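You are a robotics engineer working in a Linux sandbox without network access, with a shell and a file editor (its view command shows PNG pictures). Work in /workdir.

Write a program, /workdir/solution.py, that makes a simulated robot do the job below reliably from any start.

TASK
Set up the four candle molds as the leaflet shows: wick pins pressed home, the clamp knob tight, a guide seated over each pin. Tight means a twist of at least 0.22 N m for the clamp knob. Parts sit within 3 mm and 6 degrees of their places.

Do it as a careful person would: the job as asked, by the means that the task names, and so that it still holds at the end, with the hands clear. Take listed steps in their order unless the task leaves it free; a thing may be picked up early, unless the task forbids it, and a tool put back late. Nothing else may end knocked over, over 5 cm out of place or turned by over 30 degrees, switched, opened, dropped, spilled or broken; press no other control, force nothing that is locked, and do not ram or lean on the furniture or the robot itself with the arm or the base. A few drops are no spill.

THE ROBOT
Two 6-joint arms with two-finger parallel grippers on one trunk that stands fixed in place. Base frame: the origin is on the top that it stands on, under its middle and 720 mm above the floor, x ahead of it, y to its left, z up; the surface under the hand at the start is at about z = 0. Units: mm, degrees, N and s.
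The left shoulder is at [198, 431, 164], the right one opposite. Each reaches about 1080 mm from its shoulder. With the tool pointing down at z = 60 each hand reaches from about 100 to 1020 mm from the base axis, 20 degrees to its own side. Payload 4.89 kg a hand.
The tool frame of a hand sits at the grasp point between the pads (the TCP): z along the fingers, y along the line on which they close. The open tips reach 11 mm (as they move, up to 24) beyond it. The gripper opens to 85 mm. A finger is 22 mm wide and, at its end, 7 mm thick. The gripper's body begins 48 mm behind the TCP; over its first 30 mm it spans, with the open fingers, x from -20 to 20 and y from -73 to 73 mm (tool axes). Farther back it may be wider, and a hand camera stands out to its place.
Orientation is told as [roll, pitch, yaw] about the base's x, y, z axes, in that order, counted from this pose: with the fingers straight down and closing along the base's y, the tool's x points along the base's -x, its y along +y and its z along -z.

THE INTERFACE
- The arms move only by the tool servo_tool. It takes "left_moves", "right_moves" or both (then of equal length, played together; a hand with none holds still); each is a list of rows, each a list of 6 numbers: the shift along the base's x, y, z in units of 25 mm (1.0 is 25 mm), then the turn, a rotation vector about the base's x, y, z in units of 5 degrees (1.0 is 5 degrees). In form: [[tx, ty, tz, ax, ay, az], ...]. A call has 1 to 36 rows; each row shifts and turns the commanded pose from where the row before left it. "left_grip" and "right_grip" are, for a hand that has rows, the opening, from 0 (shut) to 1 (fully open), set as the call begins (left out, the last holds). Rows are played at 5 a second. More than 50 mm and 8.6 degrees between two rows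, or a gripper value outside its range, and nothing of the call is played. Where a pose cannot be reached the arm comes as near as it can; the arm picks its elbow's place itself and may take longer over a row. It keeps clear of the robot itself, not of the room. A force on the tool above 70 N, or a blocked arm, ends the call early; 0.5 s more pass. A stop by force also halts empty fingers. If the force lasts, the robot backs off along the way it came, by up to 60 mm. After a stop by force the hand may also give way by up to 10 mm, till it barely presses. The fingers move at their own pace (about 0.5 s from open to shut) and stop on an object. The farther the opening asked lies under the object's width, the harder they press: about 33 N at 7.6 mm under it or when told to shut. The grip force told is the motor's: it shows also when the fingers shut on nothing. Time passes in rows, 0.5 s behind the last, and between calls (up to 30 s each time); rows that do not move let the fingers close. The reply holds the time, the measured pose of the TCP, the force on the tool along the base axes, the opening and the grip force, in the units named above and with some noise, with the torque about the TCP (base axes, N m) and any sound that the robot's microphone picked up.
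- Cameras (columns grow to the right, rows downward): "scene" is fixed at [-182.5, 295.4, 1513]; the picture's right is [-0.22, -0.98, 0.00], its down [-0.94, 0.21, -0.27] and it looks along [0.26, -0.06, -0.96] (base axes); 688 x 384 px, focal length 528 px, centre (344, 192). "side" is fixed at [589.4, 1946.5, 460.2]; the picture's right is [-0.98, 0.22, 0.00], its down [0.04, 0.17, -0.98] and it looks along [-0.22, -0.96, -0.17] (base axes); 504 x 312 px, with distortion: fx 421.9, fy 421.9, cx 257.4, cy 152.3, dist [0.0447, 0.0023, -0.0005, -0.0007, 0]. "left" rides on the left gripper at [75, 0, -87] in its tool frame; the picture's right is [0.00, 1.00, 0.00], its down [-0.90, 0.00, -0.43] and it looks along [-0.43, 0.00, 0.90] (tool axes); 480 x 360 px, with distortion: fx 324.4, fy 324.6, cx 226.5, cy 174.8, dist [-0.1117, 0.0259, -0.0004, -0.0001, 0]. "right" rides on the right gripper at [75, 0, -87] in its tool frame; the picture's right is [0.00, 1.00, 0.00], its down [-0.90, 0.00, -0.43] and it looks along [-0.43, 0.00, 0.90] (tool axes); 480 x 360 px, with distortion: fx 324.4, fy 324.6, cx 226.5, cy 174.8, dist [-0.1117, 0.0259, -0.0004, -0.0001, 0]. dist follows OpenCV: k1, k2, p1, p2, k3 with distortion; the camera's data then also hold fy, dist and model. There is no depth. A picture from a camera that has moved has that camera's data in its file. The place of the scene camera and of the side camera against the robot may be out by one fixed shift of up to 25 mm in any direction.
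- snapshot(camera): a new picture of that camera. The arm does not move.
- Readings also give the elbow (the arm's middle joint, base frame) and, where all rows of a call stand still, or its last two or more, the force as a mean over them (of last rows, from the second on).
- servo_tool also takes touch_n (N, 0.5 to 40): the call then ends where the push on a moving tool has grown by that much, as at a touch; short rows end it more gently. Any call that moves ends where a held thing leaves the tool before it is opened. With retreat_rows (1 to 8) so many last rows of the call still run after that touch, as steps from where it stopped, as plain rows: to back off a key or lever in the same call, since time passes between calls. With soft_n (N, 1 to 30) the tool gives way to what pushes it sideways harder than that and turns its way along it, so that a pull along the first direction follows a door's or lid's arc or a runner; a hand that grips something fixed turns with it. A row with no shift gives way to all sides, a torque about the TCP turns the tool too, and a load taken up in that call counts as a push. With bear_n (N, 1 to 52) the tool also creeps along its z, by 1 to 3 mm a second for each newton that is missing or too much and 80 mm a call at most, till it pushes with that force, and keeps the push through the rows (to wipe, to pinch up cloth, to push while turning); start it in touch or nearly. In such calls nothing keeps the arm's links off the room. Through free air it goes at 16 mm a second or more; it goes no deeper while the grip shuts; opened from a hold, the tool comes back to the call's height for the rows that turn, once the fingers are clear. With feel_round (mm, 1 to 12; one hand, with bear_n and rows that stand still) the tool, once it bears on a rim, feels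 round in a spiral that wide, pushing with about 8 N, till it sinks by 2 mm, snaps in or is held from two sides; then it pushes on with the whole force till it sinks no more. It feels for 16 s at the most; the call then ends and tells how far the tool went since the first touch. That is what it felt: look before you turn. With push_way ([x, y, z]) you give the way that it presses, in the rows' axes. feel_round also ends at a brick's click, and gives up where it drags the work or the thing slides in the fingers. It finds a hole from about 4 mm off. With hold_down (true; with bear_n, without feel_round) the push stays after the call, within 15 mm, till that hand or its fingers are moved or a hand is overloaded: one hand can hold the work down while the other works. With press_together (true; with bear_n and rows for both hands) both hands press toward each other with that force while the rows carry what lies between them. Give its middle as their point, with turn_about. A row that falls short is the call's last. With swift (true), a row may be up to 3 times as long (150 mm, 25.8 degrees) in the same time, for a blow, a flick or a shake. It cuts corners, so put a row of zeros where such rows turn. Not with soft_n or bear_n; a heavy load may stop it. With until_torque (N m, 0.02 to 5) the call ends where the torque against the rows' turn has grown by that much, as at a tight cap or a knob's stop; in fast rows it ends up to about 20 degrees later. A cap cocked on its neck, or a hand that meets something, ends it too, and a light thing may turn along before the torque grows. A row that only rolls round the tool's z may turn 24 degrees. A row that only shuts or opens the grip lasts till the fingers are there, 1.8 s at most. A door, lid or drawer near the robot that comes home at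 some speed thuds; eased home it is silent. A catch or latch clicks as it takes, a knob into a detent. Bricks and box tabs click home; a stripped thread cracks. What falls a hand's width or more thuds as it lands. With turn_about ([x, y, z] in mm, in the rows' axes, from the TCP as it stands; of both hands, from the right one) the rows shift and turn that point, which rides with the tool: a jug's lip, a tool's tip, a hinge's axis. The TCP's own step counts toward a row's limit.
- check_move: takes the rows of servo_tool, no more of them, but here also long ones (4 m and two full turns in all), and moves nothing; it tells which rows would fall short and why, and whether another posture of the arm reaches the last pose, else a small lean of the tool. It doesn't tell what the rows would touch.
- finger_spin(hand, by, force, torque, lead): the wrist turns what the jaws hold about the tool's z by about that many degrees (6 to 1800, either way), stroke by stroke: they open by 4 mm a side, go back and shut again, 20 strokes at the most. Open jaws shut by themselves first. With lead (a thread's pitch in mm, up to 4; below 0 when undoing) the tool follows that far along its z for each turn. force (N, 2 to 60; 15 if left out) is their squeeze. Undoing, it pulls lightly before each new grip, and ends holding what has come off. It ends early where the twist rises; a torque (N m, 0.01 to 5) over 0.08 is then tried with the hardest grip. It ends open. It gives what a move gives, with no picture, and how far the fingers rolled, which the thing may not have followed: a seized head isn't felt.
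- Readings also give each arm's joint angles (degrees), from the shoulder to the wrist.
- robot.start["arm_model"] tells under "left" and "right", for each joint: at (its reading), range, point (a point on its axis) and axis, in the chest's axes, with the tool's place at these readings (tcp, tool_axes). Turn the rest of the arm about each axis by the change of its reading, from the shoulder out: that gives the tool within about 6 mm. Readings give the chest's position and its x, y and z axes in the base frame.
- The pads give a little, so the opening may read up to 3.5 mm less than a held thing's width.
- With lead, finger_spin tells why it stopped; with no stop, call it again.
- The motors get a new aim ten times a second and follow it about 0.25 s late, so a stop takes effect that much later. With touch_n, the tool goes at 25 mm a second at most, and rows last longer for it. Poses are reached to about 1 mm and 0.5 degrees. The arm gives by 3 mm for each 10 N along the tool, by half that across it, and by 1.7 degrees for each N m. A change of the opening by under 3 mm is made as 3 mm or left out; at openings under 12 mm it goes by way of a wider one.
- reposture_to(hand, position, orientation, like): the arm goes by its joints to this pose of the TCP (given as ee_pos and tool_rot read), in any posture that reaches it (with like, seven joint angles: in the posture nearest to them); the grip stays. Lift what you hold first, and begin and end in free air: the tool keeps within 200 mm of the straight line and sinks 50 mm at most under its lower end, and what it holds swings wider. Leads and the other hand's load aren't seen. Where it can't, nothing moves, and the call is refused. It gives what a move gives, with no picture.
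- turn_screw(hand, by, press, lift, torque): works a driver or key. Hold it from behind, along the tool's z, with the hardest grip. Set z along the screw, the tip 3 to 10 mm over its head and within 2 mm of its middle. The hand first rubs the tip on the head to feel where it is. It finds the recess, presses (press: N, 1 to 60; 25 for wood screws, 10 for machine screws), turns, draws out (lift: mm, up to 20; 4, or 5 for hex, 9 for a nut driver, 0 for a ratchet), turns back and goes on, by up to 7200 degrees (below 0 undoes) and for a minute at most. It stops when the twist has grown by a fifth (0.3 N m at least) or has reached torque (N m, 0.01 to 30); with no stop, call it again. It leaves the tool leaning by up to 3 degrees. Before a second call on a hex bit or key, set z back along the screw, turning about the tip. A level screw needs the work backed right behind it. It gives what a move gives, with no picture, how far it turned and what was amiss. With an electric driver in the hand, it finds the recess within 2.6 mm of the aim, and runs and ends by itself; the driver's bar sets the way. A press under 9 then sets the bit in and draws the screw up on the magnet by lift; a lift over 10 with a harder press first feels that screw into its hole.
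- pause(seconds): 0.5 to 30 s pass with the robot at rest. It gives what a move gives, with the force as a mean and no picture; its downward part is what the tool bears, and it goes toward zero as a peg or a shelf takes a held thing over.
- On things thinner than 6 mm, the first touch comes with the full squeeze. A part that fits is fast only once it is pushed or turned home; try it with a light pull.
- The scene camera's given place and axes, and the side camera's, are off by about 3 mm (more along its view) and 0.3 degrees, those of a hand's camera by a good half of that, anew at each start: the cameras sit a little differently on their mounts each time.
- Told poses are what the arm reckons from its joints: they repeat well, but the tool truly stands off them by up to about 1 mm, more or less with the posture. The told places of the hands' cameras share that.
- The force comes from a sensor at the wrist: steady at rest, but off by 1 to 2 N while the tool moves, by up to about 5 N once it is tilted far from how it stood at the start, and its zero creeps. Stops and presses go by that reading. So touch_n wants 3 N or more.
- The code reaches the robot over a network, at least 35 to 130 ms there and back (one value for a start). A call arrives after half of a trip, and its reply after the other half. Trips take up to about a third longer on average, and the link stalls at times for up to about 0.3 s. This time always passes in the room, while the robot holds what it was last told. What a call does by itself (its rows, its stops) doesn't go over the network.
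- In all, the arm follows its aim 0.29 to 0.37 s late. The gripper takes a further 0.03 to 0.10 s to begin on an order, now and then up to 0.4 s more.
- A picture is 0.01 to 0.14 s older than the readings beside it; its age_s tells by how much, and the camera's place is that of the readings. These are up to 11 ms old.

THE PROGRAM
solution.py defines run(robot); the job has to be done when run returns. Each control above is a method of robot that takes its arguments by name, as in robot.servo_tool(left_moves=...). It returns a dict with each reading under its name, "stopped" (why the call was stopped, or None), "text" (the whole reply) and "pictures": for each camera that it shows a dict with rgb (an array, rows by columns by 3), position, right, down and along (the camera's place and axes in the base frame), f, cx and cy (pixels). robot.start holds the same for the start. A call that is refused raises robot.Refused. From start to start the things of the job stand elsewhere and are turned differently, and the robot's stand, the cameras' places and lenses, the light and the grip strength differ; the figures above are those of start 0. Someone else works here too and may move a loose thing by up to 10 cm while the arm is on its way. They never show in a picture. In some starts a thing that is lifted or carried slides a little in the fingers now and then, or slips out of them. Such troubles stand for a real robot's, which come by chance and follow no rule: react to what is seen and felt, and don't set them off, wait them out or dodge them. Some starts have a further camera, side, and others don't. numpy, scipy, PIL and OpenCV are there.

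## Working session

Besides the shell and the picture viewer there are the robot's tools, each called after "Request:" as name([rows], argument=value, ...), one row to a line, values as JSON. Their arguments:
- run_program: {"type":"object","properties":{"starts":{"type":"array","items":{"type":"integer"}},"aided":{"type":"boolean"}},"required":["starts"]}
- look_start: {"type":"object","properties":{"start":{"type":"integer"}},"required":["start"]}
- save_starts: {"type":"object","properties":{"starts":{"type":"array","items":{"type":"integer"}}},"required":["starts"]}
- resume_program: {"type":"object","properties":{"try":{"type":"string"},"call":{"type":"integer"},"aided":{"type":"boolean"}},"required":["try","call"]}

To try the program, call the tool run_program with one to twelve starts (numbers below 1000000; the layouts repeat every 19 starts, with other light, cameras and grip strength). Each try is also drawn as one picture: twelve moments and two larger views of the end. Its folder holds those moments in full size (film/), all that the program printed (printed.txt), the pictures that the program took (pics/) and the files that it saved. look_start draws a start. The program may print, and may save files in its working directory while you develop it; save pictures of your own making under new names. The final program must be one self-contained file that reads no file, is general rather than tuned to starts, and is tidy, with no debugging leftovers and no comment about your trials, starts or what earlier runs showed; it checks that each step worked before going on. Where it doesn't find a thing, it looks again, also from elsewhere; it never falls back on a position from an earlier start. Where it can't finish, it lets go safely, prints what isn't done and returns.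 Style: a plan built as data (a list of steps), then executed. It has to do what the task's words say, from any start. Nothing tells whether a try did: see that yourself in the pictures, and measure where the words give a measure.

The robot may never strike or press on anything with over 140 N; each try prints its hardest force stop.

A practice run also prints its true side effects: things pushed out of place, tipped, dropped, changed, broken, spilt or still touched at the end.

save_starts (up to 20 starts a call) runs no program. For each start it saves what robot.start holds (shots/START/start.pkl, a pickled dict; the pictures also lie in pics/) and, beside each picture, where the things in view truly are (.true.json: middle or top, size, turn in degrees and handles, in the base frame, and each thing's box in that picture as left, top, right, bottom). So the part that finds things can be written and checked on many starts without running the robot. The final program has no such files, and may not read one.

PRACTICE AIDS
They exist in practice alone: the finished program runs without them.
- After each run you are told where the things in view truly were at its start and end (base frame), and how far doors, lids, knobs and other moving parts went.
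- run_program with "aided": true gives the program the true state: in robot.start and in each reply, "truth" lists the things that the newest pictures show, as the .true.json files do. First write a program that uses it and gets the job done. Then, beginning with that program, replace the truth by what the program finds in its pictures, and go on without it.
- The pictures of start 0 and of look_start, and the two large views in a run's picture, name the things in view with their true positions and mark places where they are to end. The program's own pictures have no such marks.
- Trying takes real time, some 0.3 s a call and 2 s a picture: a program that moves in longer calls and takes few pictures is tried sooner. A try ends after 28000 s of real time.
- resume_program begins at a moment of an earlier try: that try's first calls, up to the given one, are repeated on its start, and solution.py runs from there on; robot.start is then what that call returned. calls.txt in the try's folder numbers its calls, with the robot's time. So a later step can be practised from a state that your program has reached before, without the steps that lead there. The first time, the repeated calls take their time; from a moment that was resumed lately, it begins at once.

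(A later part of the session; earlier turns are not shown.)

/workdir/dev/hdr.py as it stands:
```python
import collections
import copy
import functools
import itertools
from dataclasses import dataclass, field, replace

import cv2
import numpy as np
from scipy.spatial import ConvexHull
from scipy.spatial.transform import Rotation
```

```bash
cd /workdir; wc -l src/*; cat dev/build.sh
```

```text
   164 src/00_geometry.py
   115 src/10_kinematics.py
   377 src/20_vision.py
   217 src/30_parts.py
   244 src/40_arms.py
   119 src/50_finding.py
   105 src/55_locating.py
   180 src/60_bench.py
   281 src/65_search.py
   371 src/70_handling.py
    78 src/75_room.py
   163 src/80_fitting.py
    71 src/90_plan.py
  2485 total
#!/bin/bash
# usage: build.sh [final] [extra files...]
cd /workdir
python3 - "$@" <<'PY'
import sys,glob
parts=[open(f).read().strip('\n') for f in sorted(glob.glob('src/*.py'))]
head=open('dev/hdr.py').read().strip('\n')
body='\n\n\n'.join(parts)+'\n'
lib=head+'\n\n\n'+open('dev/devlog.py').read()+'\n\n'+body
open('dev/lib.py','w').write(lib)
if sys.argv[1:]==['final']:
    open('solution.py','w').write(head+'\n\n\n'+''.join(l for l in body.splitlines(True) if not l.rstrip().endswith('#dev')))
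else:
    open('solution.py','w').write(lib+''.join('\n\n'+open(f).read() for f in sys.argv[1:]))
PY
```

```bash
cd /workdir; cat src/00_geometry.py src/10_kinematics.py src/20_vision.py
```

```text
# ---------------------------------------------------------------------------
# Geometry. Poses are 4 x 4 matrices in mm; angles are in degrees.
# ---------------------------------------------------------------------------

UP = np.array([0.0, 0.0, 1.0])
TOOL_DOWN = np.diag([-1.0, 1.0, -1.0, 1.0])


def shift(x=0.0, y=0.0, z=0.0):
    pose = np.eye(4)
    pose[:3, 3] = x, y, z
    return pose


def turn(x=0.0, y=0.0, z=0.0):
    """The pose turned by the rotation vector (x, y, z)."""
    pose = np.eye(4)
    pose[:3, :3] = cv2.Rodrigues(np.radians([x, y, z], dtype=float))[0]
    return pose


def inverse(pose):
    return np.linalg.inv(pose)


def apply(pose, points):
    return np.asarray(points, float) @ pose[:3, :3].T + pose[:3, 3]


def place_of(pose):
    return pose[..., :3, 3]


def yaw_of(pose):
    return np.degrees(np.arctan2(pose[1, 0], pose[0, 0]))


def tilt_of(pose):
    return np.degrees(np.arccos(np.clip(pose[2, 2], -1.0, 1.0)))


def rotation_between(start, end):
    """The rotation vector, in base axes, that leads from one pose to another."""
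    return Rotation.from_matrix(end[:3, :3] @ start[:3, :3].T).as_rotvec(degrees=True)


def wrap(angle, period=360.0):
    return (angle + period / 2) % period - period / 2


def length(vector):
    return np.linalg.norm(vector, axis=-1)


def apart(first, second):
    """The level distance between two poses."""
    return float(length((place_of(first) - place_of(second))[:2]))


def aligned(pose, like, period):
    """The pose turned about its z by the multiple of a period, or by any angle if that is 0, that is most like another."""
    off = inverse(pose) @ like
    angle = np.degrees(np.arctan2(off[1, 0] - off[0, 1], off[0, 0] + off[1, 1]))
    return pose @ turn(z=angle - wrap(angle, period) if period else angle)


def misfit(pose, place, period):
    """How far a pose is from a place: across, along the place's z, in tilt and in the turn that shows."""
    off = inverse(place) @ aligned(pose, place, period)
    return np.array([length(off[:2, 3]), abs(off[2, 3]), tilt_of(off), abs(yaw_of(off))])


def tool_at(x, y, z, yaw=0.0, lean=0.0):
    """A tool pose; lean swings the tool about the line on which the fingers close."""
    return shift(x, y, z) @ turn(z=yaw) @ turn(y=lean) @ TOOL_DOWN


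def straight(start, end):
    """A leg: the function that gives the poses at shares of the way, here of the straight one."""
    offset, rotation = place_of(end) - place_of(start), rotation_between(start, end)

    def leg(shares):
        poses = np.tile(np.eye(4), (len(shares), 1, 1))
        poses[:, :3, :3] = Rotation.from_rotvec(np.outer(shares, rotation), degrees=True).as_matrix() @ start[:3, :3]
        poses[:, :3, 3] = place_of(start) + np.outer(shares, offset)
        return poses
    return leg


def along(leg, step, swing, eased=False):
    """Poses on a leg, both ends included, no more than step and swing apart."""
    probe = leg(np.linspace(0.0, 1.0, 13))
    cosines = (np.einsum("nij,nij->n", probe[1:, :3, :3], probe[:-1, :3, :3]) - 1) / 2
    effort = 12 * max(length(np.diff(place_of(probe), axis=0)).max() / step,
                      np.degrees(np.arccos(np.clip(cosines.min(), -1, 1))) / swing)
    shares = np.linspace(0.0, 1.0, max(1, int(np.ceil(effort * (1.5 if eased else 1.0)))) + 1)
    return leg(shares * shares * (3 - 2 * shares) if eased else shares)


def circle(radius, z, x=0.0, y=0.0, corners=40):
    angle = np.arange(corners) * 2 * np.pi / corners
    return np.c_[x + radius * np.cos(angle), y + radius * np.sin(angle), np.full(corners, float(z))]


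def drum(radius, low, high, top_radius=None, x=0.0, y=0.0):
    return np.r_[circle(radius, low, x, y), circle(top_radius or radius, high, x, y)]


def brick(xs, ys, zs):
    return np.array([(x, y, z) for z in zs for x in xs for y in ys], float)


def beads(start, end, radius, count):
    """A row of spheres (x, y, z, radius)."""
    return np.c_[np.linspace(start, end, count), np.full(count, float(radius))]


@dataclass
class Block:
    """An obstacle: a box around its pose's origin, widened in its own x and y by a radius."""
    pose: np.ndarray
    half: tuple
    radius: float = 0.0

    @property
    def corners(self):
        return apply(self.pose, brick((-1, 1), (-1, 1), (-1, 1)) * np.add(self.half, (self.radius, self.radius, 0)))


def block(pose, xs, ys, zs, radius=0.0):
    spans = np.array([xs, ys, zs], float)
    return Block(pose @ shift(*spans.mean(1)), tuple((spans[:, 1] - spans[:, 0]) / 2), radius)


def post(pose, radius, low, high):
    return block(pose, (0, 0), (0, 0), (low, high), radius)


def gap_to_blocks(spheres, blocks, horizon=60.0):
    """The least distance between spheres (..., 4) and blocks, up to the horizon."""
    spheres = spheres.reshape(-1, 4)
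    least = horizon
    for item in blocks:
        extent = np.abs(item.pose[:3, :3]) @ (np.array(item.half) + [item.radius, item.radius, 0.0])
        near = spheres[spheres[:, 2] - spheres[:, 3] < item.pose[2, 3] + extent[2] + least]
        near = near[(np.abs(near[:, :2] - item.pose[:2, 3]) - near[:, 3:] < extent[:2] + least).all(1)]
        if len(near):
            out = np.abs((near[:, :3] - item.pose[:3, 3]) @ item.pose[:3, :3]) - item.half
            side = length(np.maximum(out[:, :2], 0)) + np.minimum(out[:, :2].max(1), 0) - item.radius
            both = np.c_[side, out[:, 2]]
            gaps = length(np.maximum(both, 0)) + np.minimum(both.max(1), 0) - near[:, 3]
            least = min(least, gaps.min())
            if least < 0:
                break
    return least


def gap_between(first, second):
    """The least distance between two sets of spheres (poses, n, 4), pose by pose."""
    ones, others = first[..., :3], second[..., :3]
    squares = (ones ** 2).sum(-1)[:, :, None] + (others ** 2).sum(-1)[:, None] - 2 * ones @ others.swapaxes(1, 2)
    return ((np.sqrt(np.abs(squares)) - second[:, None, :, 3]).min(2) - first[..., 3]).min()


# ---------------------------------------------------------------------------
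# The arms. A posture is (heading, reach, height, pitch, roll, twist): the
# first joint, the wrist's place in the arm's plane, the tool's lean within
# and out of that plane, and the last joint. The left arm mirrors the right.
# ---------------------------------------------------------------------------

UPPER_ARM, FOREARM, WRIST_ASIDE, WRIST_AHEAD, WRIST_TO_TCP = 425.0, 392.0, 134.0, 100.0, 242.0
JOINT_RANGES = np.array([(-165, -90, 20, -60, -62, -171), (165, 107, 161, 265, 62, 171)])
FULL_OPENING = 85.0


def tip_depth(opening):
    """How far the finger tips reach beyond the TCP at this opening."""
    return float(np.sqrt(57.0 ** 2 - (opening / 2 - 5.0) ** 2)) - 32.5


def hand_spheres(opening):
    """Spheres in the tool frame that cover the fingers, the gripper's body and its camera."""
    tip, inner = tip_depth(opening), opening / 2
    rows = [beads((0, 0, -128), (0, 0, -100), 41, 2), beads((0, -24, -70), (0, 24, -70), 25, 3),
            beads((82, 0, -103), (82, 0, -103), 27, 1), beads((45, 0, -128), (62, 0, -118), 15, 2)]
    for side in (-1, 1):
        for out, back, radius, count in ((3.5, 3.5, 4, 4), (5, 12, 5, 3), (7, 22, 7.5, 2), (9, 34, 9, 2),
                                         (11, 46, 12, 2), (22, 52, 10, 2)):
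            edge = (11 if back < 40 else 17) - radius + 0.5
            y = side * (inner + out)
            rows.append(beads((-edge, y, tip - back), (edge, y, tip - back), radius, count))
        knuckle = side * (44 + 0.18 * opening)
        rows.append(beads((-7, knuckle, -62), (7, knuckle, -62), 16, 2))
        rows.append(beads((-5, knuckle * 0.9, -84), (5, knuckle * 0.9, -84), 17, 2))
    return np.vstack(rows)


def carried(poses, spheres):
    """Spheres given in the tool frame, at each of the tool poses."""
    centres = np.einsum("nij,kj->nki", poses[:, :3, :3], spheres[:, :3]) + poses[:, None, :3, 3]
    return np.concatenate([centres, np.broadcast_to(spheres[:, 3:], centres.shape[:2] + (1,))], 2)


class Kinematics:
    def __init__(self, shoulder):
        self.shoulder = np.array(shoulder, float)
        self.mirror = np.array([1.0, -np.sign(shoulder[1]), 1.0])

    def postures(self, poses):
        """The postures for tool poses; NaN where the wrist is too near the first axis."""
        poses = np.reshape(poses, (-1, 4, 4))
        tool_x, tool_z = poses[:, :3, 0] * self.mirror, poses[:, :3, 2] * self.mirror
        wrist = (place_of(poses) - self.shoulder) * self.mirror - WRIST_TO_TCP * tool_z
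        square = (wrist[:, :2] ** 2).sum(1) - WRIST_ASIDE ** 2
        reach = np.sqrt(np.where(square > 0, square, np.nan))
        heading = np.arctan2(wrist[:, 1], wrist[:, 0]) - np.arctan2(WRIST_ASIDE, reach)
        ahead, aside = self._plane(heading)
        link = np.cross(tool_z, aside)
        link /= length(link)[:, None]
        pitch = np.arctan2(-link[:, 2], (link * ahead).sum(1))
        roll = -np.arcsin(np.clip((tool_z * aside).sum(1), -1, 1))
        twist = np.arctan2((tool_x * np.cross(link, tool_z)).sum(1), -(tool_x * link).sum(1))
        return np.c_[wrap(np.degrees(heading)), reach, wrist[:, 2], np.degrees(np.c_[pitch, roll, twist])]

    @staticmethod
    def _plane(heading):
        cos, sin = np.cos(heading), np.sin(heading)
        return np.c_[cos, sin, 0 * cos], np.c_[-sin, cos, 0 * cos]

    def _frames(self, postures):
        heading, pitch, roll, twist = np.radians(postures[:, [0, 3, 4, 5]]).T[:, :, None]
        ahead, aside = self._plane(heading[:, 0])
        link = np.cos(pitch) * ahead - np.sin(pitch) * UP
        tool_z = -np.cos(roll) * (np.sin(pitch) * ahead + np.cos(pitch) * UP) - np.sin(roll) * aside
        tool_x = -np.cos(twist) * link + np.sin(twist) * np.cross(link, tool_z)
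        wrist = postures[:, 1:2] * ahead + postures[:, 2:3] * UP + WRIST_ASIDE * aside
        return ahead, aside, link, tool_x, tool_z, wrist

    def poses(self, postures):
        _, _, _, tool_x, tool_z, wrist = self._frames(np.reshape(postures, (-1, 6)))
        poses = np.tile(np.eye(4), (len(wrist), 1, 1))
        poses[:, :3, 0], poses[:, :3, 2] = tool_x * self.mirror, tool_z * self.mirror
        poses[:, :3, 1] = np.cross(poses[:, :3, 2], poses[:, :3, 0])
        poses[:, :3, 3] = (wrist + WRIST_TO_TCP * tool_z) * self.mirror + self.shoulder
        return poses

    def links(self, postures, checked=True):
        """Spheres (postures, n, 4) on the column, upper arm, forearm and wrist; None beyond the joints."""
        postures = np.reshape(postures, (-1, 6))
        if not np.isfinite(postures).all():
            return None
        ahead, aside, link, _, tool_z, wrist = self._frames(postures)
        end = wrist - WRIST_AHEAD * link - WRIST_ASIDE * aside
        out, high = (end * ahead).sum(1), end[:, 2]
        bend = np.arccos(np.clip((out ** 2 + high ** 2 - UPPER_ARM ** 2 - FOREARM ** 2)
                                 / (2 * UPPER_ARM * FOREARM), -1, 1))
        lift = np.arctan2(out, high) - np.arctan2(FOREARM * np.sin(bend), UPPER_ARM + FOREARM * np.cos(bend))
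        joints = np.c_[postures[:, 0], np.degrees(np.c_[lift, bend, lift + bend]), postures[:, 4:]]
        joints[:, 3] -= postures[:, 3]
        if checked and ((joints < JOINT_RANGES[0]) | (joints > JOINT_RANGES[1])).any():
            return None
        elbow = UPPER_ARM * (np.sin(lift)[:, None] * ahead + np.cos(lift)[:, None] * UP)
        zero = 0 * elbow

        def rod(start, stop, radius, count):
            centres = np.linspace(start, stop, count, axis=1) * self.mirror + self.shoulder
            return np.concatenate([centres, np.full(centres.shape[:2] + (1,), float(radius))], 2)

        return {
            "column": rod(zero - 130 * UP, zero + 15 * UP, 62, 5),
            "upper arm": np.concatenate([rod(75 * aside, 156 * aside, 62, 3),
                                         rod(138 * aside, elbow + 138 * aside, 51, 11)[:, 1:-1],
                                         rod(elbow + 15 * aside, elbow + 145 * aside, 62, 4)], 1),
            "forearm": rod(elbow + 7 * aside, end + 7 * aside, 42, 11)[:, 1:],
            "wrist": np.concatenate([rod(end - 15 * aside, end + 100 * aside, 42, 4),
                                     rod(wrist - 115 * link, wrist - 35 * link, 42, 3),
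                                     rod(wrist - 15 * tool_z, wrist + 75 * tool_z, 42, 3)], 1)}


# ---------------------------------------------------------------------------
# Pictures, and fitting a shape's edges to them.
# ---------------------------------------------------------------------------

CLIPPED = 246   # a colour this bright may truly be brighter still
# Weights on a picture's colours, once these are divided by the table's colour.
CHANNELS = {"dark": (-1 / 3, -1 / 3, -1 / 3), "light": (1 / 3, 1 / 3, 1 / 3), "either": (1 / 3, 1 / 3, 1 / 3),
            "red": (1, -1, 0), "yellow": (0.5, 0.5, -1), "green": (-1, 1, 0), "wood": (1, 0, -1),
            "slate": (-2.3, -0.3, 2), "paper": (0, 0, 1), "shaded": (1 / 9, 1 / 9, 1 / 9)}


def ramp(values, start, end):
    return np.clip((values - start) / (end - start), 0.0, 1.0)


def coolness(red, blue, light):
    """How much bluer than the table a pixel is, beyond what glare makes it."""
    return blue - red - 0.1 * ramp(light, 1.0, 1.3)


def thinness(light):
    """How clearly a pixel lies on the middle of a thin line, dark or bright, from 0 to 1."""
    image, (y, x), strength = np.log(light + 0.2), np.mgrid[-14:15, -14:15], 0 * light
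    for angle in np.radians(range(0, 180, 15)):
        lengthwise, across = x * np.cos(angle) + y * np.sin(angle), y * np.cos(angle) - x * np.sin(angle)
        window = np.exp(-0.5 * ((lengthwise / 6) ** 2 + (across / 2.3) ** 2))
        even, odd = window * np.cos(across * np.pi / 4), window * np.sin(across * np.pi / 4)
        even -= window * even.sum() / window.sum()
        odd -= window * across * (odd * across).sum() / (window * across ** 2).sum()
        strength = np.maximum(strength, np.hypot(cv2.filter2D(image, -1, even), cv2.filter2D(image, -1, odd)))
    return strength / (cv2.dilate(strength, np.ones((7, 7), np.uint8)) + 4 * max(np.percentile(strength, 30), 0.05))


# How much a pixel looks like a material, from its red and blue tints and its brightness.
MATERIALS = {
    "table": lambda red, blue, light: (ramp(np.hypot(red, blue), 0.2, 0.14) * ramp(light, 0.3, 0.45)
                                       * ramp(coolness(red, blue, light), 0.07, 0.02)),
    "red": lambda red, blue, light: ramp(red, 0.42, 0.62),
    "yellow": lambda red, blue, light: ramp(blue + 1.5 * red, -0.14, -0.28) * ramp(red, -0.2, -0.1),
    "green": lambda red, blue, light: ramp(red, -0.22, -0.38) * ramp(blue, 0.05, -0.05),
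    "slate": lambda red, blue, light: ramp(blue - red, 0.2, 0.32) * ramp(blue, 0.05, 0.12),
    "black": lambda red, blue, light: ramp(light, 0.52, 0.38) * ramp(abs(red), 0.4, 0.3),
    "wood": lambda red, blue, light: ramp(red - blue, 0.22, 0.36) * ramp(abs(blue + 1.5 * red - 0.2), 0.45, 0.3),
< truncated lines 323-359 >
... against the table's."""

    def __init__(self, picture, tint, mount=np.eye(4)):
        self.pose = camera_pose(picture) @ mount
        self.focal = np.array([picture["f"], picture.get("fy", picture["f"])], float)
        self.centre = np.array([picture["cx"], picture["cy"]], float)
        self.distortion = np.array(picture.get("dist", np.zeros(5)), float)
        colours = picture["rgb"].astype(np.float32) / (170 * np.exp([tint[0], 0, tint[1]])).astype(np.float32)
        colours = np.where(picture["rgb"] >= CLIPPED, colours.max(2, keepdims=True), colours)
        coarse = cv2.blur(colours, (3, 3))[::3, ::3]
        table = coarse.mean(2)[(length(tints_of(coarse)) < 0.06) & (coarse.mean(2) > 0.45)]
        self.colours = colours / np.float32(np.percentile(table, 60) if len(table) > 200 else 1.0)
        self.size = np.array(colours.shape[1::-1])
        self.blind = np.zeros(colours.shape[:2], np.uint8)      # where the robot is in the way
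        self.depth = np.full(colours.shape[:2], np.inf)         # of the things known to be in it
        self.surface = None                                     # the points of them or the table that it shows
        self.materials = {}

    @property
    def eye(self):
        return place_of(self.pose)

    def channel(self, name):
        return self.colours @ np.array(CHANNELS[name], np.float32)

    def material(self, name):
        if name not in self.materials:
            colours = cv2.GaussianBlur(self.colours, (0, 0), 0.7)
            self.materials[name] = MATERIALS[name](*np.moveaxis(tints_of(colours), 2, 0), colours.mean(2))
        return self.materials[name]

    def local(self, points):
        return (np.asarray(points, float) - self.eye) @ self.pose[:3, :3]

    def lens(self, local):
        """Pixels of points in the camera's frame; what is far outside the field stays outside."""
        flat = local[..., :2] / np.maximum(local[..., 2:], 1e-3)
        flat = flat / np.maximum(length(flat)[..., None] / 3.0, 1.0)
        x, y = flat[..., 0], flat[..., 1]
        k1, k2, p1, p2, k3 = self.distortion
        r = np.minimum(x * x + y * y, 2.0)
        gain = 1 + r * (k1 + r * (k2 + r * k3))
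        return np.stack([x * gain + 2 * p1 * x * y + p2 * (r + 2 * x * x),
                         y * gain + p1 * (r + 2 * y * y) + 2 * p2 * x * y], -1) * self.focal + self.centre

    def pixels(self, points):
        return self.lens(self.local(points))

    def rays(self):
        """The direction of each pixel in the base frame, one unit deep."""
        matrix = np.array([[self.focal[0], 0, self.centre[0]], [0, self.focal[1], self.centre[1]], [0, 0, 1]])
        pixels = np.indices(self.blind.shape, float)[::-1].reshape(2, -1).T.copy()
        flat = cv2.undistortPoints(pixels[:, None], matrix, self.distortion)[:, 0]
        return (np.c_[flat, np.ones(len(flat))] @ self.pose[:3, :3].T).reshape(*self.blind.shape, 3)

    def sample(self, image, points, border=3):
        """An image's values where it shows these points, and which of them it does show."""
        local = self.local(points)
        pixels = self.lens(local)
        inside = ((pixels >= border) & (pixels < self.size - 1 - border)).all(-1)
        columns, rows = np.moveaxis(np.clip(pixels, 0, self.size - 1).round().astype(int), -1, 0)
        in_front = (local[..., 2] > 0) & (local[..., 2] < self.depth[rows, columns] + 4)
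        return image[rows, columns], inside & in_front & (self.blind[rows, columns] == 0)

    def sees(self, points, border=3):
        return self.sample(self.blind, points, border)[1]

    def read(self, image, pixels):
        """An image's values at pixels (rows, columns, 2), between its own."""
        return cv2.remap(image, pixels.astype(np.float32), None, cv2.INTER_CUBIC, borderMode=cv2.BORDER_REPLICATE)

    def silhouette(self, bodies, grow=0):
        """The mask of convex bodies, each given by its corners in the base frame."""
        mask = np.zeros_like(self.blind)
        for corners in bodies:
            local = self.local(corners)
            local = local[local[:, 2] > 10]
            if len(local) >= 3:
                flat = np.c_[local[:, :2] / local[:, 2:], np.ones(len(local))]
                hull = flat[cv2.convexHull(flat[:, :2].astype(np.float32), returnPoints=False)[:, 0]]
                outline = np.linspace(hull, np.roll(hull, -1, 0), 6, endpoint=False, axis=1).reshape(-1, 3)
                cv2.fillPoly(mask, [np.round(self.lens(outline) * 8).astype(np.int32)], 1, shift=3)
        return cv2.dilate(mask, np.ones((2 * grow + 1,) * 2, np.uint8)) if grow else mask

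    def without(self, mask):
        """The same picture with more of it left out."""
        view = copy.copy(self)
        view.blind = self.blind | mask
        return view

    def among(self, solids):
        """The same picture, knowing that these solids, each given with its pose, stand in it."""
        view, rays = copy.copy(self), self.rays()
        depth = np.full(self.blind.shape, np.inf)
        for solid, pose in solids:
            covered = self.silhouette([apply(pose, solid.corners)]) > 0
            eye, points = (apply(inverse(pose), points) for points in (self.eye, self.eye + rays[covered]))
            depth[covered] = np.minimum(depth[covered], solid.entered(eye, points, 0))
        view.surface = self.eye + rays * np.minimum(depth, self.eye[2] / np.maximum(-rays[..., 2], 0.05))[..., None]
        view.depth = cv2.erode(depth, np.ones((5, 5), np.uint8))
        return view


class Solid:
    """A convex body; its outline stands out in the channel, or it only hides things."""

    def __init__(self, corners, channel=None):
        self.corners, self.channel = np.asarray(corners, float), channel
        self.planes = np.unique(ConvexHull(self.corners).equations.round(5), axis=0)

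    def entered(self, eye, points, inset):
        """How far along the rays from the eye to the points the body begins; inf where they miss it."""
        room = -(self.planes[:, :3] @ eye + self.planes[:, 3] + inset)
        slope = (points - eye) @ self.planes[:, :3].T
        share = room / np.where(np.abs(slope) < 1e-9, 1e-9, slope)
        first = np.where(slope < 0, share, -np.inf).max(1)
        return np.where(first < np.where(slope >= 0, share, np.inf).min(1), first, np.inf)


@dataclass
class Rim:
    """A level circle whose inside stands out in a channel, or only where it is seen through the bore's other end."""
    radius: float
    centre: tuple
    channel: str
    other_end: float = None

    @property
    def corners(self):
        return circle(self.radius, self.centre[2], *self.centre[:2])

    def in_sight(self, eye, points):
        if self.other_end is None:
            return np.ones(len(points), bool)
        crossing = eye + (points - eye) * (self.other_end - eye[2]) / (self.centre[2] - eye[2])
        return length(crossing[:, :2] - self.centre[:2]) < self.radius


def bore(radius, x, y, low, high, channel):
    return [Rim(radius, (x, y, low), channel, high), Rim(radius, (x, y, high), channel, low)]


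@dataclass
class Shape:
    solids: list
    rims: list = field(default_factory=list)

    def __add__(self, other):
        return Shape(self.solids + other.solids, self.rims + other.rims)

    def moved(self, pose):
        """The shape at a pose; for its rims' sake, that has to be an upright one."""
        rise = pose[2, 3]
        return Shape([Solid(apply(pose, solid.corners), solid.channel) for solid in self.solids],
                     [Rim(rim.radius, apply(pose, rim.centre), rim.channel, rim.other_end and rim.other_end + rise)
                      for rim in self.rims])

    @property
    def corners(self):
        return np.vstack([solid.corners for solid in self.solids])

    @property
    def middle(self):
        return (self.corners.min(0) + self.corners.max(0)) / 2

    def hiding(self):
        """The shape without edges of its own."""
        return Shape([Solid(solid.corners) for solid in self.solids])

    def mask(self, pose, view, grow=3):
        """What it hides of a picture."""
        mask = view.silhouette([apply(pose, solid.corners) for solid in self.solids], grow)
        bores = [rim for rim in self.rims if rim.other_end is not None]
        for ends in zip(bores[::2], bores[1::2]):
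            through = np.minimum(*(view.silhouette([apply(pose, rim.corners)]) for rim in ends))
            mask &= 1 - cv2.erode(through, np.ones((2 * grow + 1,) * 2, np.uint8))
        return mask

    def edges(self, pose, view, spacing=3.0):
        """For each outline and rim: points on its visible stretches, their tangents (own frame), its channel."""
        eye = apply(inverse(pose), view.eye)
        for owner in [solid for solid in self.solids if solid.channel] + self.rims:
            corners, is_rim = owner.corners, isinstance(owner, Rim)
            local = view.local(apply(pose, corners))
            if local[:, 2].min() < 15:
                continue
            flat = (local[:, :2] / local[:, 2:] * view.focal).astype(np.float32)
            order = np.arange(len(flat)) if is_rim else cv2.convexHull(flat, returnPoints=False)[:, 0]
            if cv2.contourArea(flat[order], oriented=True) < 0:
                order = order[::-1]
            following = np.roll(order, -1)
            spans = length(flat[following] - flat[order]).astype(float)
            ends = np.cumsum(spans)
            marks = np.arange(spacing / 2, ends[-1], max(spacing, ends[-1] / 400))
            side = np.searchsorted(ends, marks)
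            tangents = (corners[following] - corners[order])[side]
            points = corners[following][side] - tangents * ((ends[side] - marks) / spans[side])[:, None]
            keep = owner.in_sight(eye, points) if is_rim else np.ones(len(points), bool)
            for solid in self.solids:
                if not is_rim and solid is not owner and solid.channel == owner.channel:
                    keep &= solid.entered(eye, points, -0.3) == np.inf
                elif solid is not owner and not (is_rim and owner.other_end is not None and solid.channel):
                    keep &= solid.entered(eye, points, 0.3) >= 0.999
            if keep.any():
                yield points[keep], tangents[keep], owner.channel


@dataclass
class Fit:
    pose: np.ndarray
    match: float            # the share of the visible edges that lie on the picture's edges
    seen: float             # the share of the edges that the pictures could show
    points: int             # how many points of them that is
    mount: np.ndarray       # the correction of the camera's place, where that was fitted too

    @property
    def merit(self):
        return self.match * min(1.0, self.seen / 0.65)

    def good(self, match=0.6, seen=0.3):
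        return self.match >= match and self.seen >= seen


def nearest_edges(shape, pose, view, reach):
    """Pairs the shape's edge points with the picture's edges within so many pixels across them."""
    found, total = [], 0
    steps = np.arange(-reach - 1.5, reach + 1.6, 0.5)
    for points, tangents, channel in shape.edges(pose, view):
        total += len(points)
        pixels, keep = view.pixels(apply(pose, points)), view.sees(apply(pose, points))
        if not keep.any():
            continue
        points, pixels = points[keep], pixels[keep]
        along = view.pixels(apply(pose, points + 1e-3 * tangents[keep])) - pixels
        along /= length(along)[:, None] + 1e-12
        outward = np.c_[along[:, 1], -along[:, 0]]
        image = view.channel(channel)
        across = pixels[:, None] + steps[:, None] * outward[:, None]
        profile = sum(view.read(image, across + aside * along[:, None]) for aside in (-1, 0, 1)) / 3
        drop = profile[:, :-2] - profile[:, 2:]
        drop = (drop[:, :-2] + 2 * drop[:, 1:-1] + drop[:, 2:]) / 4
        drop = np.abs(drop) if channel in ("either", "shaded") else drop
        peaks = (drop[:, 1:-1] >= drop[:, :-2]) & (drop[:, 1:-1] >= drop[:, 2:])
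        merit = peaks * drop[:, 1:-1] * np.exp(-0.5 * (steps[3:-3] / reach) ** 2)
        best, rows = merit.argmax(1) + 1, np.arange(len(points))
        before, peak, after = drop[rows, best - 1], drop[rows, best], drop[rows, best + 1]
        offset = steps[best + 2] + 0.25 * (before - after) / np.minimum(before - 2 * peak + after, -1e-6)
        weight = np.where(merit.max(1) > 0, np.clip((peak - 0.008) / 0.04, 0, 1), 0)
        found.append((points, pixels + outward * np.clip(offset, -reach, reach)[:, None], outward, weight))
    if not found:
        return np.zeros((0, 3)), np.zeros((0, 2)), np.zeros((0, 2)), np.zeros(0), total
    return (*map(np.concatenate, zip(*found)), total)


def fit_shape(shape, guess, views, slack, reaches=(8, 4, 2, 2), pivot=None, mount_slack=(0,) * 6):
    """Moves a shape till its edges lie on those of the pictures.

    slack says how far it may shift along and turn about the axes of pivot (by default the base's axes at
    the shape's origin); mount_slack the same for the camera on its mount.
    """
    pivot = shift(*place_of(guess)) if pivot is None else pivot
    relative = inverse(pivot) @ guess
    spread = np.array([*slack, *mount_slack, 0.3], float)
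    free = np.nonzero(spread)[0]
    values = np.zeros(13)

    def state(values):
        return (pivot @ shift(*values[:3]) @ turn(*values[3:6]) @ relative,
                shift(*values[6:9]) @ turn(*values[9:12]))

    def misses(values, pairs):
        pose, mount = state(values)
        return np.concatenate([
            ((view.lens(apply(inverse(view.pose @ mount) @ pose, points)) - edges) * outward).sum(1) + values[12]
            for view, (points, edges, outward, _, _) in zip(views, pairs)])

    for reach in reaches:
        pose, mount = state(values)
        remounted = [copy.copy(view) for view in views]
        for view in remounted:
            view.pose = view.pose @ mount
        pairs = [nearest_edges(shape, pose, view, reach) for view in remounted]
        strength = np.concatenate([pair[3] for pair in pairs])
        if strength.sum() < 5:
            return Fit(pose, 0.0, len(strength) / max(1, sum(pair[4] for pair in pairs)), len(strength), mount)
        miss = misses(values, pairs)
        slopes = np.stack([(misses(values + 0.01 * np.eye(13)[i], pairs) - miss) / 0.01 for i in free], 1)
        step = np.zeros(len(free))
        for width in (1.0, 0.5, 0.3, 0.25, 0.25):
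            weight = strength / (1 + ((miss + slopes @ step) / (reach * width)) ** 2)
            normal = slopes.T @ (slopes * weight[:, None]) + np.diag(spread[free] ** -2.0)
            step = -np.linalg.solve(normal, slopes.T @ (weight * miss) + values[free] / spread[free] ** 2)
        values[free] += step
    hits = (np.abs(misses(values, pairs)) < 1.0) & (strength > 0.15)
    pose, mount = state(values)
    return Fit(pose, float(hits.mean()), len(hits) / sum(pair[4] for pair in pairs), len(hits), mount)
```

```bash
cd /workdir; sed -n 36,84p src/20_vision.py; cat src/30_parts.py
```

```text
    "table": lambda red, blue, light: (ramp(np.hypot(red, blue), 0.2, 0.14) * ramp(light, 0.3, 0.45)
                                       * ramp(coolness(red, blue, light), 0.07, 0.02)),
    "red": lambda red, blue, light: ramp(red, 0.42, 0.62),
    "yellow": lambda red, blue, light: ramp(blue + 1.5 * red, -0.14, -0.28) * ramp(red, -0.2, -0.1),
    "green": lambda red, blue, light: ramp(red, -0.22, -0.38) * ramp(blue, 0.05, -0.05),
    "slate": lambda red, blue, light: ramp(blue - red, 0.2, 0.32) * ramp(blue, 0.05, 0.12),
    "black": lambda red, blue, light: ramp(light, 0.52, 0.38) * ramp(abs(red), 0.4, 0.3),
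    "wood": lambda red, blue, light: ramp(red - blue, 0.22, 0.36) * ramp(abs(blue + 1.5 * red - 0.2), 0.45, 0.3),
    "metal": lambda red, blue, light: (ramp(coolness(red, blue, light), 0.02, 0.07)
                                       * ramp(blue - red, 0.34, 0.24) * ramp(light, 0.3, 0.45)),
    "hollow": lambda red, blue, light: ramp(light, 0.8, 0.5) * ramp(abs(blue - red), 0.36, 0.24),
    "tubing": lambda *colour: np.maximum(MATERIALS["metal"](*colour), MATERIALS["hollow"](*colour)),
    "wire": lambda red, blue, light: ramp(thinness(light), 0.15, 0.85),
    "paper": lambda red, blue, light: ramp(blue - red, 0.035, 0.08) * ramp(light, 0.55, 0.7)}


def camera_pose(picture):
    left, _, right = np.linalg.svd(np.array([picture["right"], picture["down"], picture["along"]], float).T)
    pose = shift(*picture["position"])
    pose[:3, :3] = left @ right
    return pose


def tints_of(colours):
    """The logarithms of red and blue against green, which shade leaves alone."""
    return np.log((colours[..., ::2] + 0.02) / (colours[..., 1:2] + 0.02))


def table_tint(picture):
    """The commonest tint of the table's middle, which shows this camera's cast."""
    view = View(picture, (0.0, 0.0))
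    points = brick(range(60, 480, 6), range(-480, 480, 6), (0,))
    columns, rows = view.pixels(points[view.sees(points)]).round().astype(int).T
    colours, unclipped = cv2.blur(view.colours, (5, 5))[rows, columns], picture["rgb"][rows, columns].max(1) < CLIPPED
    colours = colours[unclipped] if unclipped.sum() > 300 else colours
    tints = tints_of(colours[colours.mean(1) > 0.6 * np.percentile(colours.mean(1), 75)])
    tint = np.median(tints, 0)
    for width in (0.1, 0.06, 0.04):
        near = tints[length(tints - tint) < width]
        tint = np.median(near, 0) if len(near) > 50 else tint
    return tint


class View:
    """A picture with its camera, its colours taken against the table's."""

    def __init__(self, picture, tint, mount=np.eye(4)):
        self.pose = camera_pose(picture) @ mount
        self.focal = np.array([picture["f"], picture.get("fy", picture["f"])], float)
# ---------------------------------------------------------------------------
# The parts. Each one's frame lies in the middle of its underside.
# ---------------------------------------------------------------------------

POCKETS = [(42.0, 42.0), (-42.0, 42.0), (-42.0, -42.0), (42.0, -42.0)]
RACK_SLOTS = [shift(x, 0, 5) for x in (-60.0, -20.0, 20.0, 60.0)]
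PIN_LENGTH, STUD_TOP = 115.0, 124.0
END_OVER_END = shift(z=PIN_LENGTH) @ turn(x=180)


def lobe(index):
    angle = np.radians(np.linspace(-14, 14, 7))
    radius = 17.15 + 1.45 * np.cos(6 * angle)
    line = np.r_[np.c_[radius * np.cos(angle), radius * np.sin(angle)], [(0.0, 0.0)]]
    return apply(turn(z=60 * index), np.r_[np.c_[line, np.full(8, 13.0)], np.c_[line, np.full(8, 26.0)]])


BASE = Shape([Solid(brick((-85, 85), (-85, 85), (17.9, 18)), "slate"), Solid(brick((-85, 85), (-85, 85), (0, 17.9))),
              Solid(drum(4.5, 18, STUD_TOP))])
OPEN_POCKETS = [Shape([], [Rim(27.6, (x, y, 18), "dark")]) for x, y in POCKETS]
SEAL = Shape([Solid(drum(27, 0, 14), "red"), Solid(drum(21.3, 14, 23, 19.8), "red")])
FALLEN_SEAL = SEAL + Shape([], [Rim(19.8, (0, 0, 23.01), "either"), Rim(3.0, (0, 0, 23.01), "dark")])
TUBE = Shape([Solid(drum(24, 0, 74.9)), Solid(drum(27, 60, 65), "either")], [Rim(21.8, (0, 0, 75), "dark")])
FALLEN_TUBE = Shape([Solid(drum(24, 0.1, 74.9), "shaded"), Solid(drum(27, 60, 65), "shaded")],
                    [Rim(21.8, (0, 0, z), "dark") for z in (0, 75)])
PLATE = Shape([Solid(brick((-75, 75), (-75, 75), (0, 5)), "dark"), Solid(drum(13, 5, 23))],
              [rim for x, y in POCKETS for rim in bore(25, x, y, 0.01, 5, "light")])
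KNOB = Shape([Solid(lobe(index), "green") for index in range(6)]
             + [Solid(drum(15.9, 13, 26), "green"), Solid(drum(11, 0, 13), "green")])
GUIDE = Shape([Solid(brick((-28, 28), (-6, 6), (7.5, 19)), "yellow"), Solid(drum(8, 7.5, 19), "yellow")],
              [Rim(2.3, (0, 0, 19.1), "dark")])
FALLEN_GUIDE = GUIDE + Shape([Solid(brick((x - 3, x + 3), (-6, 6), (0, 7.5)), "yellow") for x in (-18, 18)])
RACK = Shape([Solid(brick((-80, 80), (-25, 25), (0, 5)), "wood"), Solid(brick((-80, 80), (-15, 15), (5, 35)), "wood")])
PIN = Shape([Solid(drum(2, 0, PIN_LENGTH), "either")])


def finger_bodies(opening):
    """Convex bodies in the tool frame that cover the fingers as the hand's camera sees them."""
    tip, inner, knuckle = tip_depth(opening), opening / 2, 44 + 0.18 * opening
    pad = brick((-11, 11.5), (inner, inner + 8), (tip - 38, tip))
    heel = np.r_[brick((-11, 12), (inner + 4, inner + 11), (tip - 9,)),
                 brick((-14, 14.5), (inner, inner + 15), (tip - 38,))]
    links = np.r_[brick((-18, 19), (inner - 1, inner + 20), (tip - 38,)),
                  brick((-18, 19), (min(inner, 12) - 1, knuckle + 14), (-75,))]
    return [body * (1, side, 1) for body in (pad, heel, links) for side in (-1, 1)]


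@dataclass(frozen=True)
class Hold:
    """A way to take a part: the pads close toward a point at a height on its axis, the tips a depth beyond it."""
    width: float
    squeeze: float          # the opening asked for
    height: float
    depth: float
    yaws: tuple             # of the tool, against the part
    leans: tuple = (0,)     # away from the part's top, to either side
    rolls: tuple = (0,)     # a quarter turn makes the fingers close along the part's axis

    def grasps(self):
        """The tool's poses in the part's frame."""
        leans, reach = sorted({*self.leans, *np.negative(self.leans)}), shift(z=self.depth - tip_depth(self.width))
        return np.array([tool_at(0, 0, self.height, yaw, lean) @ turn(x=roll) @ reach
                         for lean, yaw, roll in itertools.product(leans, self.yaws, self.rolls)])

    @property
    def tips(self):
        """The corners of the closed finger tips in the tool frame."""
        return brick((-11, 11), (-self.width / 2 - 7, self.width / 2 + 7), (tip_depth(self.width),))


@dataclass(frozen=True)
class Mark:
    """A patch of a material that shows from above at a height: a rounded rectangle, perhaps with holes."""
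    material: str
    height: float
    half: tuple
    radius: float = 0.0
    holes: tuple = ()       # (x, y, radius) each

    def zones(self, points):
        """Which of these level points lie on the patch, and which in a band around it."""
        out = np.abs(points) - self.half
        depth = length(np.maximum(out, 0)) + np.minimum(out.max(-1), 0) - self.radius
        inside = depth <= 0
        for x, y, radius in self.holes:
            inside &= length(points - (x, y)) > radius
        return inside, abs(depth - 6) < 3.5


@dataclass(frozen=True, eq=False)
class Rest:
    """A way in which a part lies on the table, and the marks by which it then shows."""
    marks: tuple
    period: float = 0.0     # the turn about the vertical after which it looks the same; 0 if it is round
    lookalikes: tuple = ()  # turns about the vertical that only a fit of the shape tells apart
    attitude: np.ndarray = field(default_factory=lambda: np.eye(4))


@dataclass(frozen=True, eq=False)
class Kind:
    name: str
    count: int
    material: str
    shapes: tuple           # its edges when it stands upright, and then those for any other pose
    boxes: tuple            # the room it takes: (xs, ys, zs, radius) each
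    rests: tuple            # the first is the upright one
    holds: tuple = ()       # the first is the one for fitting it
    on_side: float = 90.0   # the tilt at which it is let go on its side; less for one that would roll over

    @property
    def period(self):
        return self.rests[0].period

    @property
    def shape(self):
        return self.shapes[-1]

    def shape_at(self, pose):
        return self.shapes[0 if tilt_of(pose) < 15 else -1]

    def middle(self, pose):
        return apply(pose, self.shape.middle)

    def resting(self, up):
        """Its pose on a level spot when this direction of its own points up."""
        pose = np.eye(4)
        pose[:3, :3] = Rotation.align_vectors([UP], [up])[0].as_matrix()
        return shift(*-self.middle(pose)[:2], -(self.shape.corners @ up).min()) @ pose

    def blocks(self, pose):
        return [block(pose, *box) for box in self.boxes]

    def spheres(self, pose):
        """Small spheres that fill it, at this pose."""
        points = []
        for xs, ys, zs, radius in self.boxes:
            spans = np.array([xs, ys, zs], float) + np.outer((radius, radius, 0), (-1, 1))
            grid = brick(*(np.linspace(low, high, 2 + int((high - low) / 20)) for low, high in spans))
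            if radius:
                grid[:, :2] *= np.minimum(1, radius / np.maximum(length(grid[:, :2]), 1e-6))[:, None]
            points.append(grid)
        points = apply(pose, np.vstack(points))
        return np.c_[points, np.zeros(len(points))]


def round_box(radius, low, high):
    return (0, 0), (0, 0), (low, high), radius


def square_box(x, y, low, high):
    return (-x, x), (-y, y), (low, high), 0


ANY_YAW, BOSS_FLATS = tuple(range(0, 360, 15)), tuple(np.arange(0, 360, 22.5))
KNOB_FLATS, KNOB_LOBES = tuple(range(0, 360, 60)), tuple(range(30, 360, 60))
FROM_ABOVE, FROM_ASIDE, FROM_BELOW = (0, 15, 30, 45, 55, 65, 72), (45, 55, 65, 75, 90, 105), (120, 135, 150, 165, 180)
ENDWISE = (ANY_YAW, (0,), (-90, 90))
POCKET_HOLES = tuple((x, y, 27) for x, y in POCKETS)

base = Kind("mold base", 1, "slate", (BASE,), (square_box(85, 85, 0, 18), round_box(4.5, 18, STUD_TOP)),
            (Rest((Mark("slate", 18, (84, 84), 0, POCKET_HOLES),), 90),))
rack = Kind("pin rack", 1, "wood", (RACK,), (square_box(80, 25, 0, 5), square_box(80, 15, 5, 35)),
            (Rest((Mark("wood", 20, (80, 22)),), 180),))
seal = Kind("rubber seal", 4, "red", (SEAL, FALLEN_SEAL), (round_box(27, 0, 14), round_box(21.3, 14, 23)),
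            (Rest((Mark("red", 14, (0, 0), 26),)),),
            (Hold(53, 43, 14, 6, ANY_YAW), Hold(53, 43, 12, 6, ANY_YAW, FROM_ABOVE),
             Hold(53, 43, 8, 6, ANY_YAW, FROM_ASIDE[3:] + (110, 125) + FROM_BELOW[1:]), Hold(23, 13, 11.5, 0, *ENDWISE)),
            on_side=56.0)
pin = Kind("wick pin", 4, "wire", (PIN,), (round_box(2, 0, PIN_LENGTH),), (Rest(()),),
           (Hold(4, 0, 69, 24.4, ANY_YAW),
            *(Hold(4, 0, height, 4, ANY_YAW, (30, *FROM_ASIDE, 115, 125, 135, 150)) for height in (57.5, 82, 33))))
tube = Kind("mold tube", 4, "tubing", (TUBE, FALLEN_TUBE), (round_box(24, 0, 75), round_box(27, 60, 65)),
            (Rest((Mark("hollow", 75, (0, 0), 20), Mark("metal", 71, (0, 0), 27, ((0, 0, 21),)))),
             Rest((Mark("metal", 30, (36, 23)),), 360, (180,), shift(-37.5, 0, 24) @ turn(y=87.2))),
            (Hold(54, 42, 62.5, 12, ANY_YAW), Hold(54, 42, 62.5, 12, ANY_YAW, FROM_ABOVE),
             Hold(48, 36, 33, 10, ANY_YAW, FROM_ASIDE + FROM_BELOW[:3]), Hold(48, 36, 12, 12, ANY_YAW, FROM_BELOW[3:]),
             Hold(75, 63, 37.5, -8, *ENDWISE)))
plate = Kind("clamp plate", 1, "black", (PLATE,), (square_box(75, 75, 0, 5), round_box(13, 5, 23)),
             (Rest((Mark("black", 5, (74, 74), 0, POCKET_HOLES),), 90),),
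             (Hold(24, 0, 15, 7.5, BOSS_FLATS), Hold(24, 0, 21, 5, BOSS_FLATS, FROM_ABOVE[1:4])))
knob = Kind("clamp knob", 1, "green", (KNOB,), (round_box(18.6, 13, 26), round_box(11, 0, 13)),
            (Rest((Mark("green", 21, (0, 0), 17),), 60, (20, -20)),),
            (Hold(34, 20, 20, 10, KNOB_FLATS), Hold(34, 20, 20, 8, KNOB_FLATS, FROM_ABOVE),
             Hold(37, 22, 20, 8, KNOB_LOBES, FROM_ABOVE + FROM_ASIDE + FROM_BELOW), Hold(26, 14, 13, 4, *ENDWISE)))
guide = Kind("pin guide", 4, "yellow", (GUIDE, FALLEN_GUIDE), (square_box(28, 8, 0, 19),),
             (Rest((Mark("yellow", 14, (27, 6.5)),), 180),),
             (Hold(56, 46, 13, 7, (90, 270)), Hold(56, 46, 14, 6, (90, 270), FROM_ABOVE + FROM_ASIDE + FROM_BELOW),
              Hold(16, 5, 14, 7, (0, 180), FROM_ABOVE + FROM_BELOW[3:]), Hold(11.5, 0, 13.25, 5, (0, 180), *ENDWISE[1:])))
KINDS = (base, rack, plate, seal, tube, knob, guide, pin)


@dataclass(eq=False)
class Thing:
    kind: Kind
    state: str = "lost"         # lost, loose, held or fitted
    carrier: "Thing" = None     # the thing that it sits in and moves with
    relative: np.ndarray = None
    site: int = None            # the pocket that it is fitted in or over
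    fast: bool = False          # whether it is pressed or screwed home

    @property
    def pose(self):
        """Where it is or, if it is lost, where it was last; None if it was never seen."""
        return self.relative if self.carrier is None else self.carrier.pose @ self.relative

    @property
    def shape(self):
        return self.kind.shape_at(self.pose)

    @property
    def middle(self):
        return self.kind.middle(self.pose)

    def put(self, state, pose, carrier=None, site=None):
        self.state, self.carrier, self.site = state, carrier, site
        self.relative = pose if carrier is None else inverse(carrier.pose) @ pose
```

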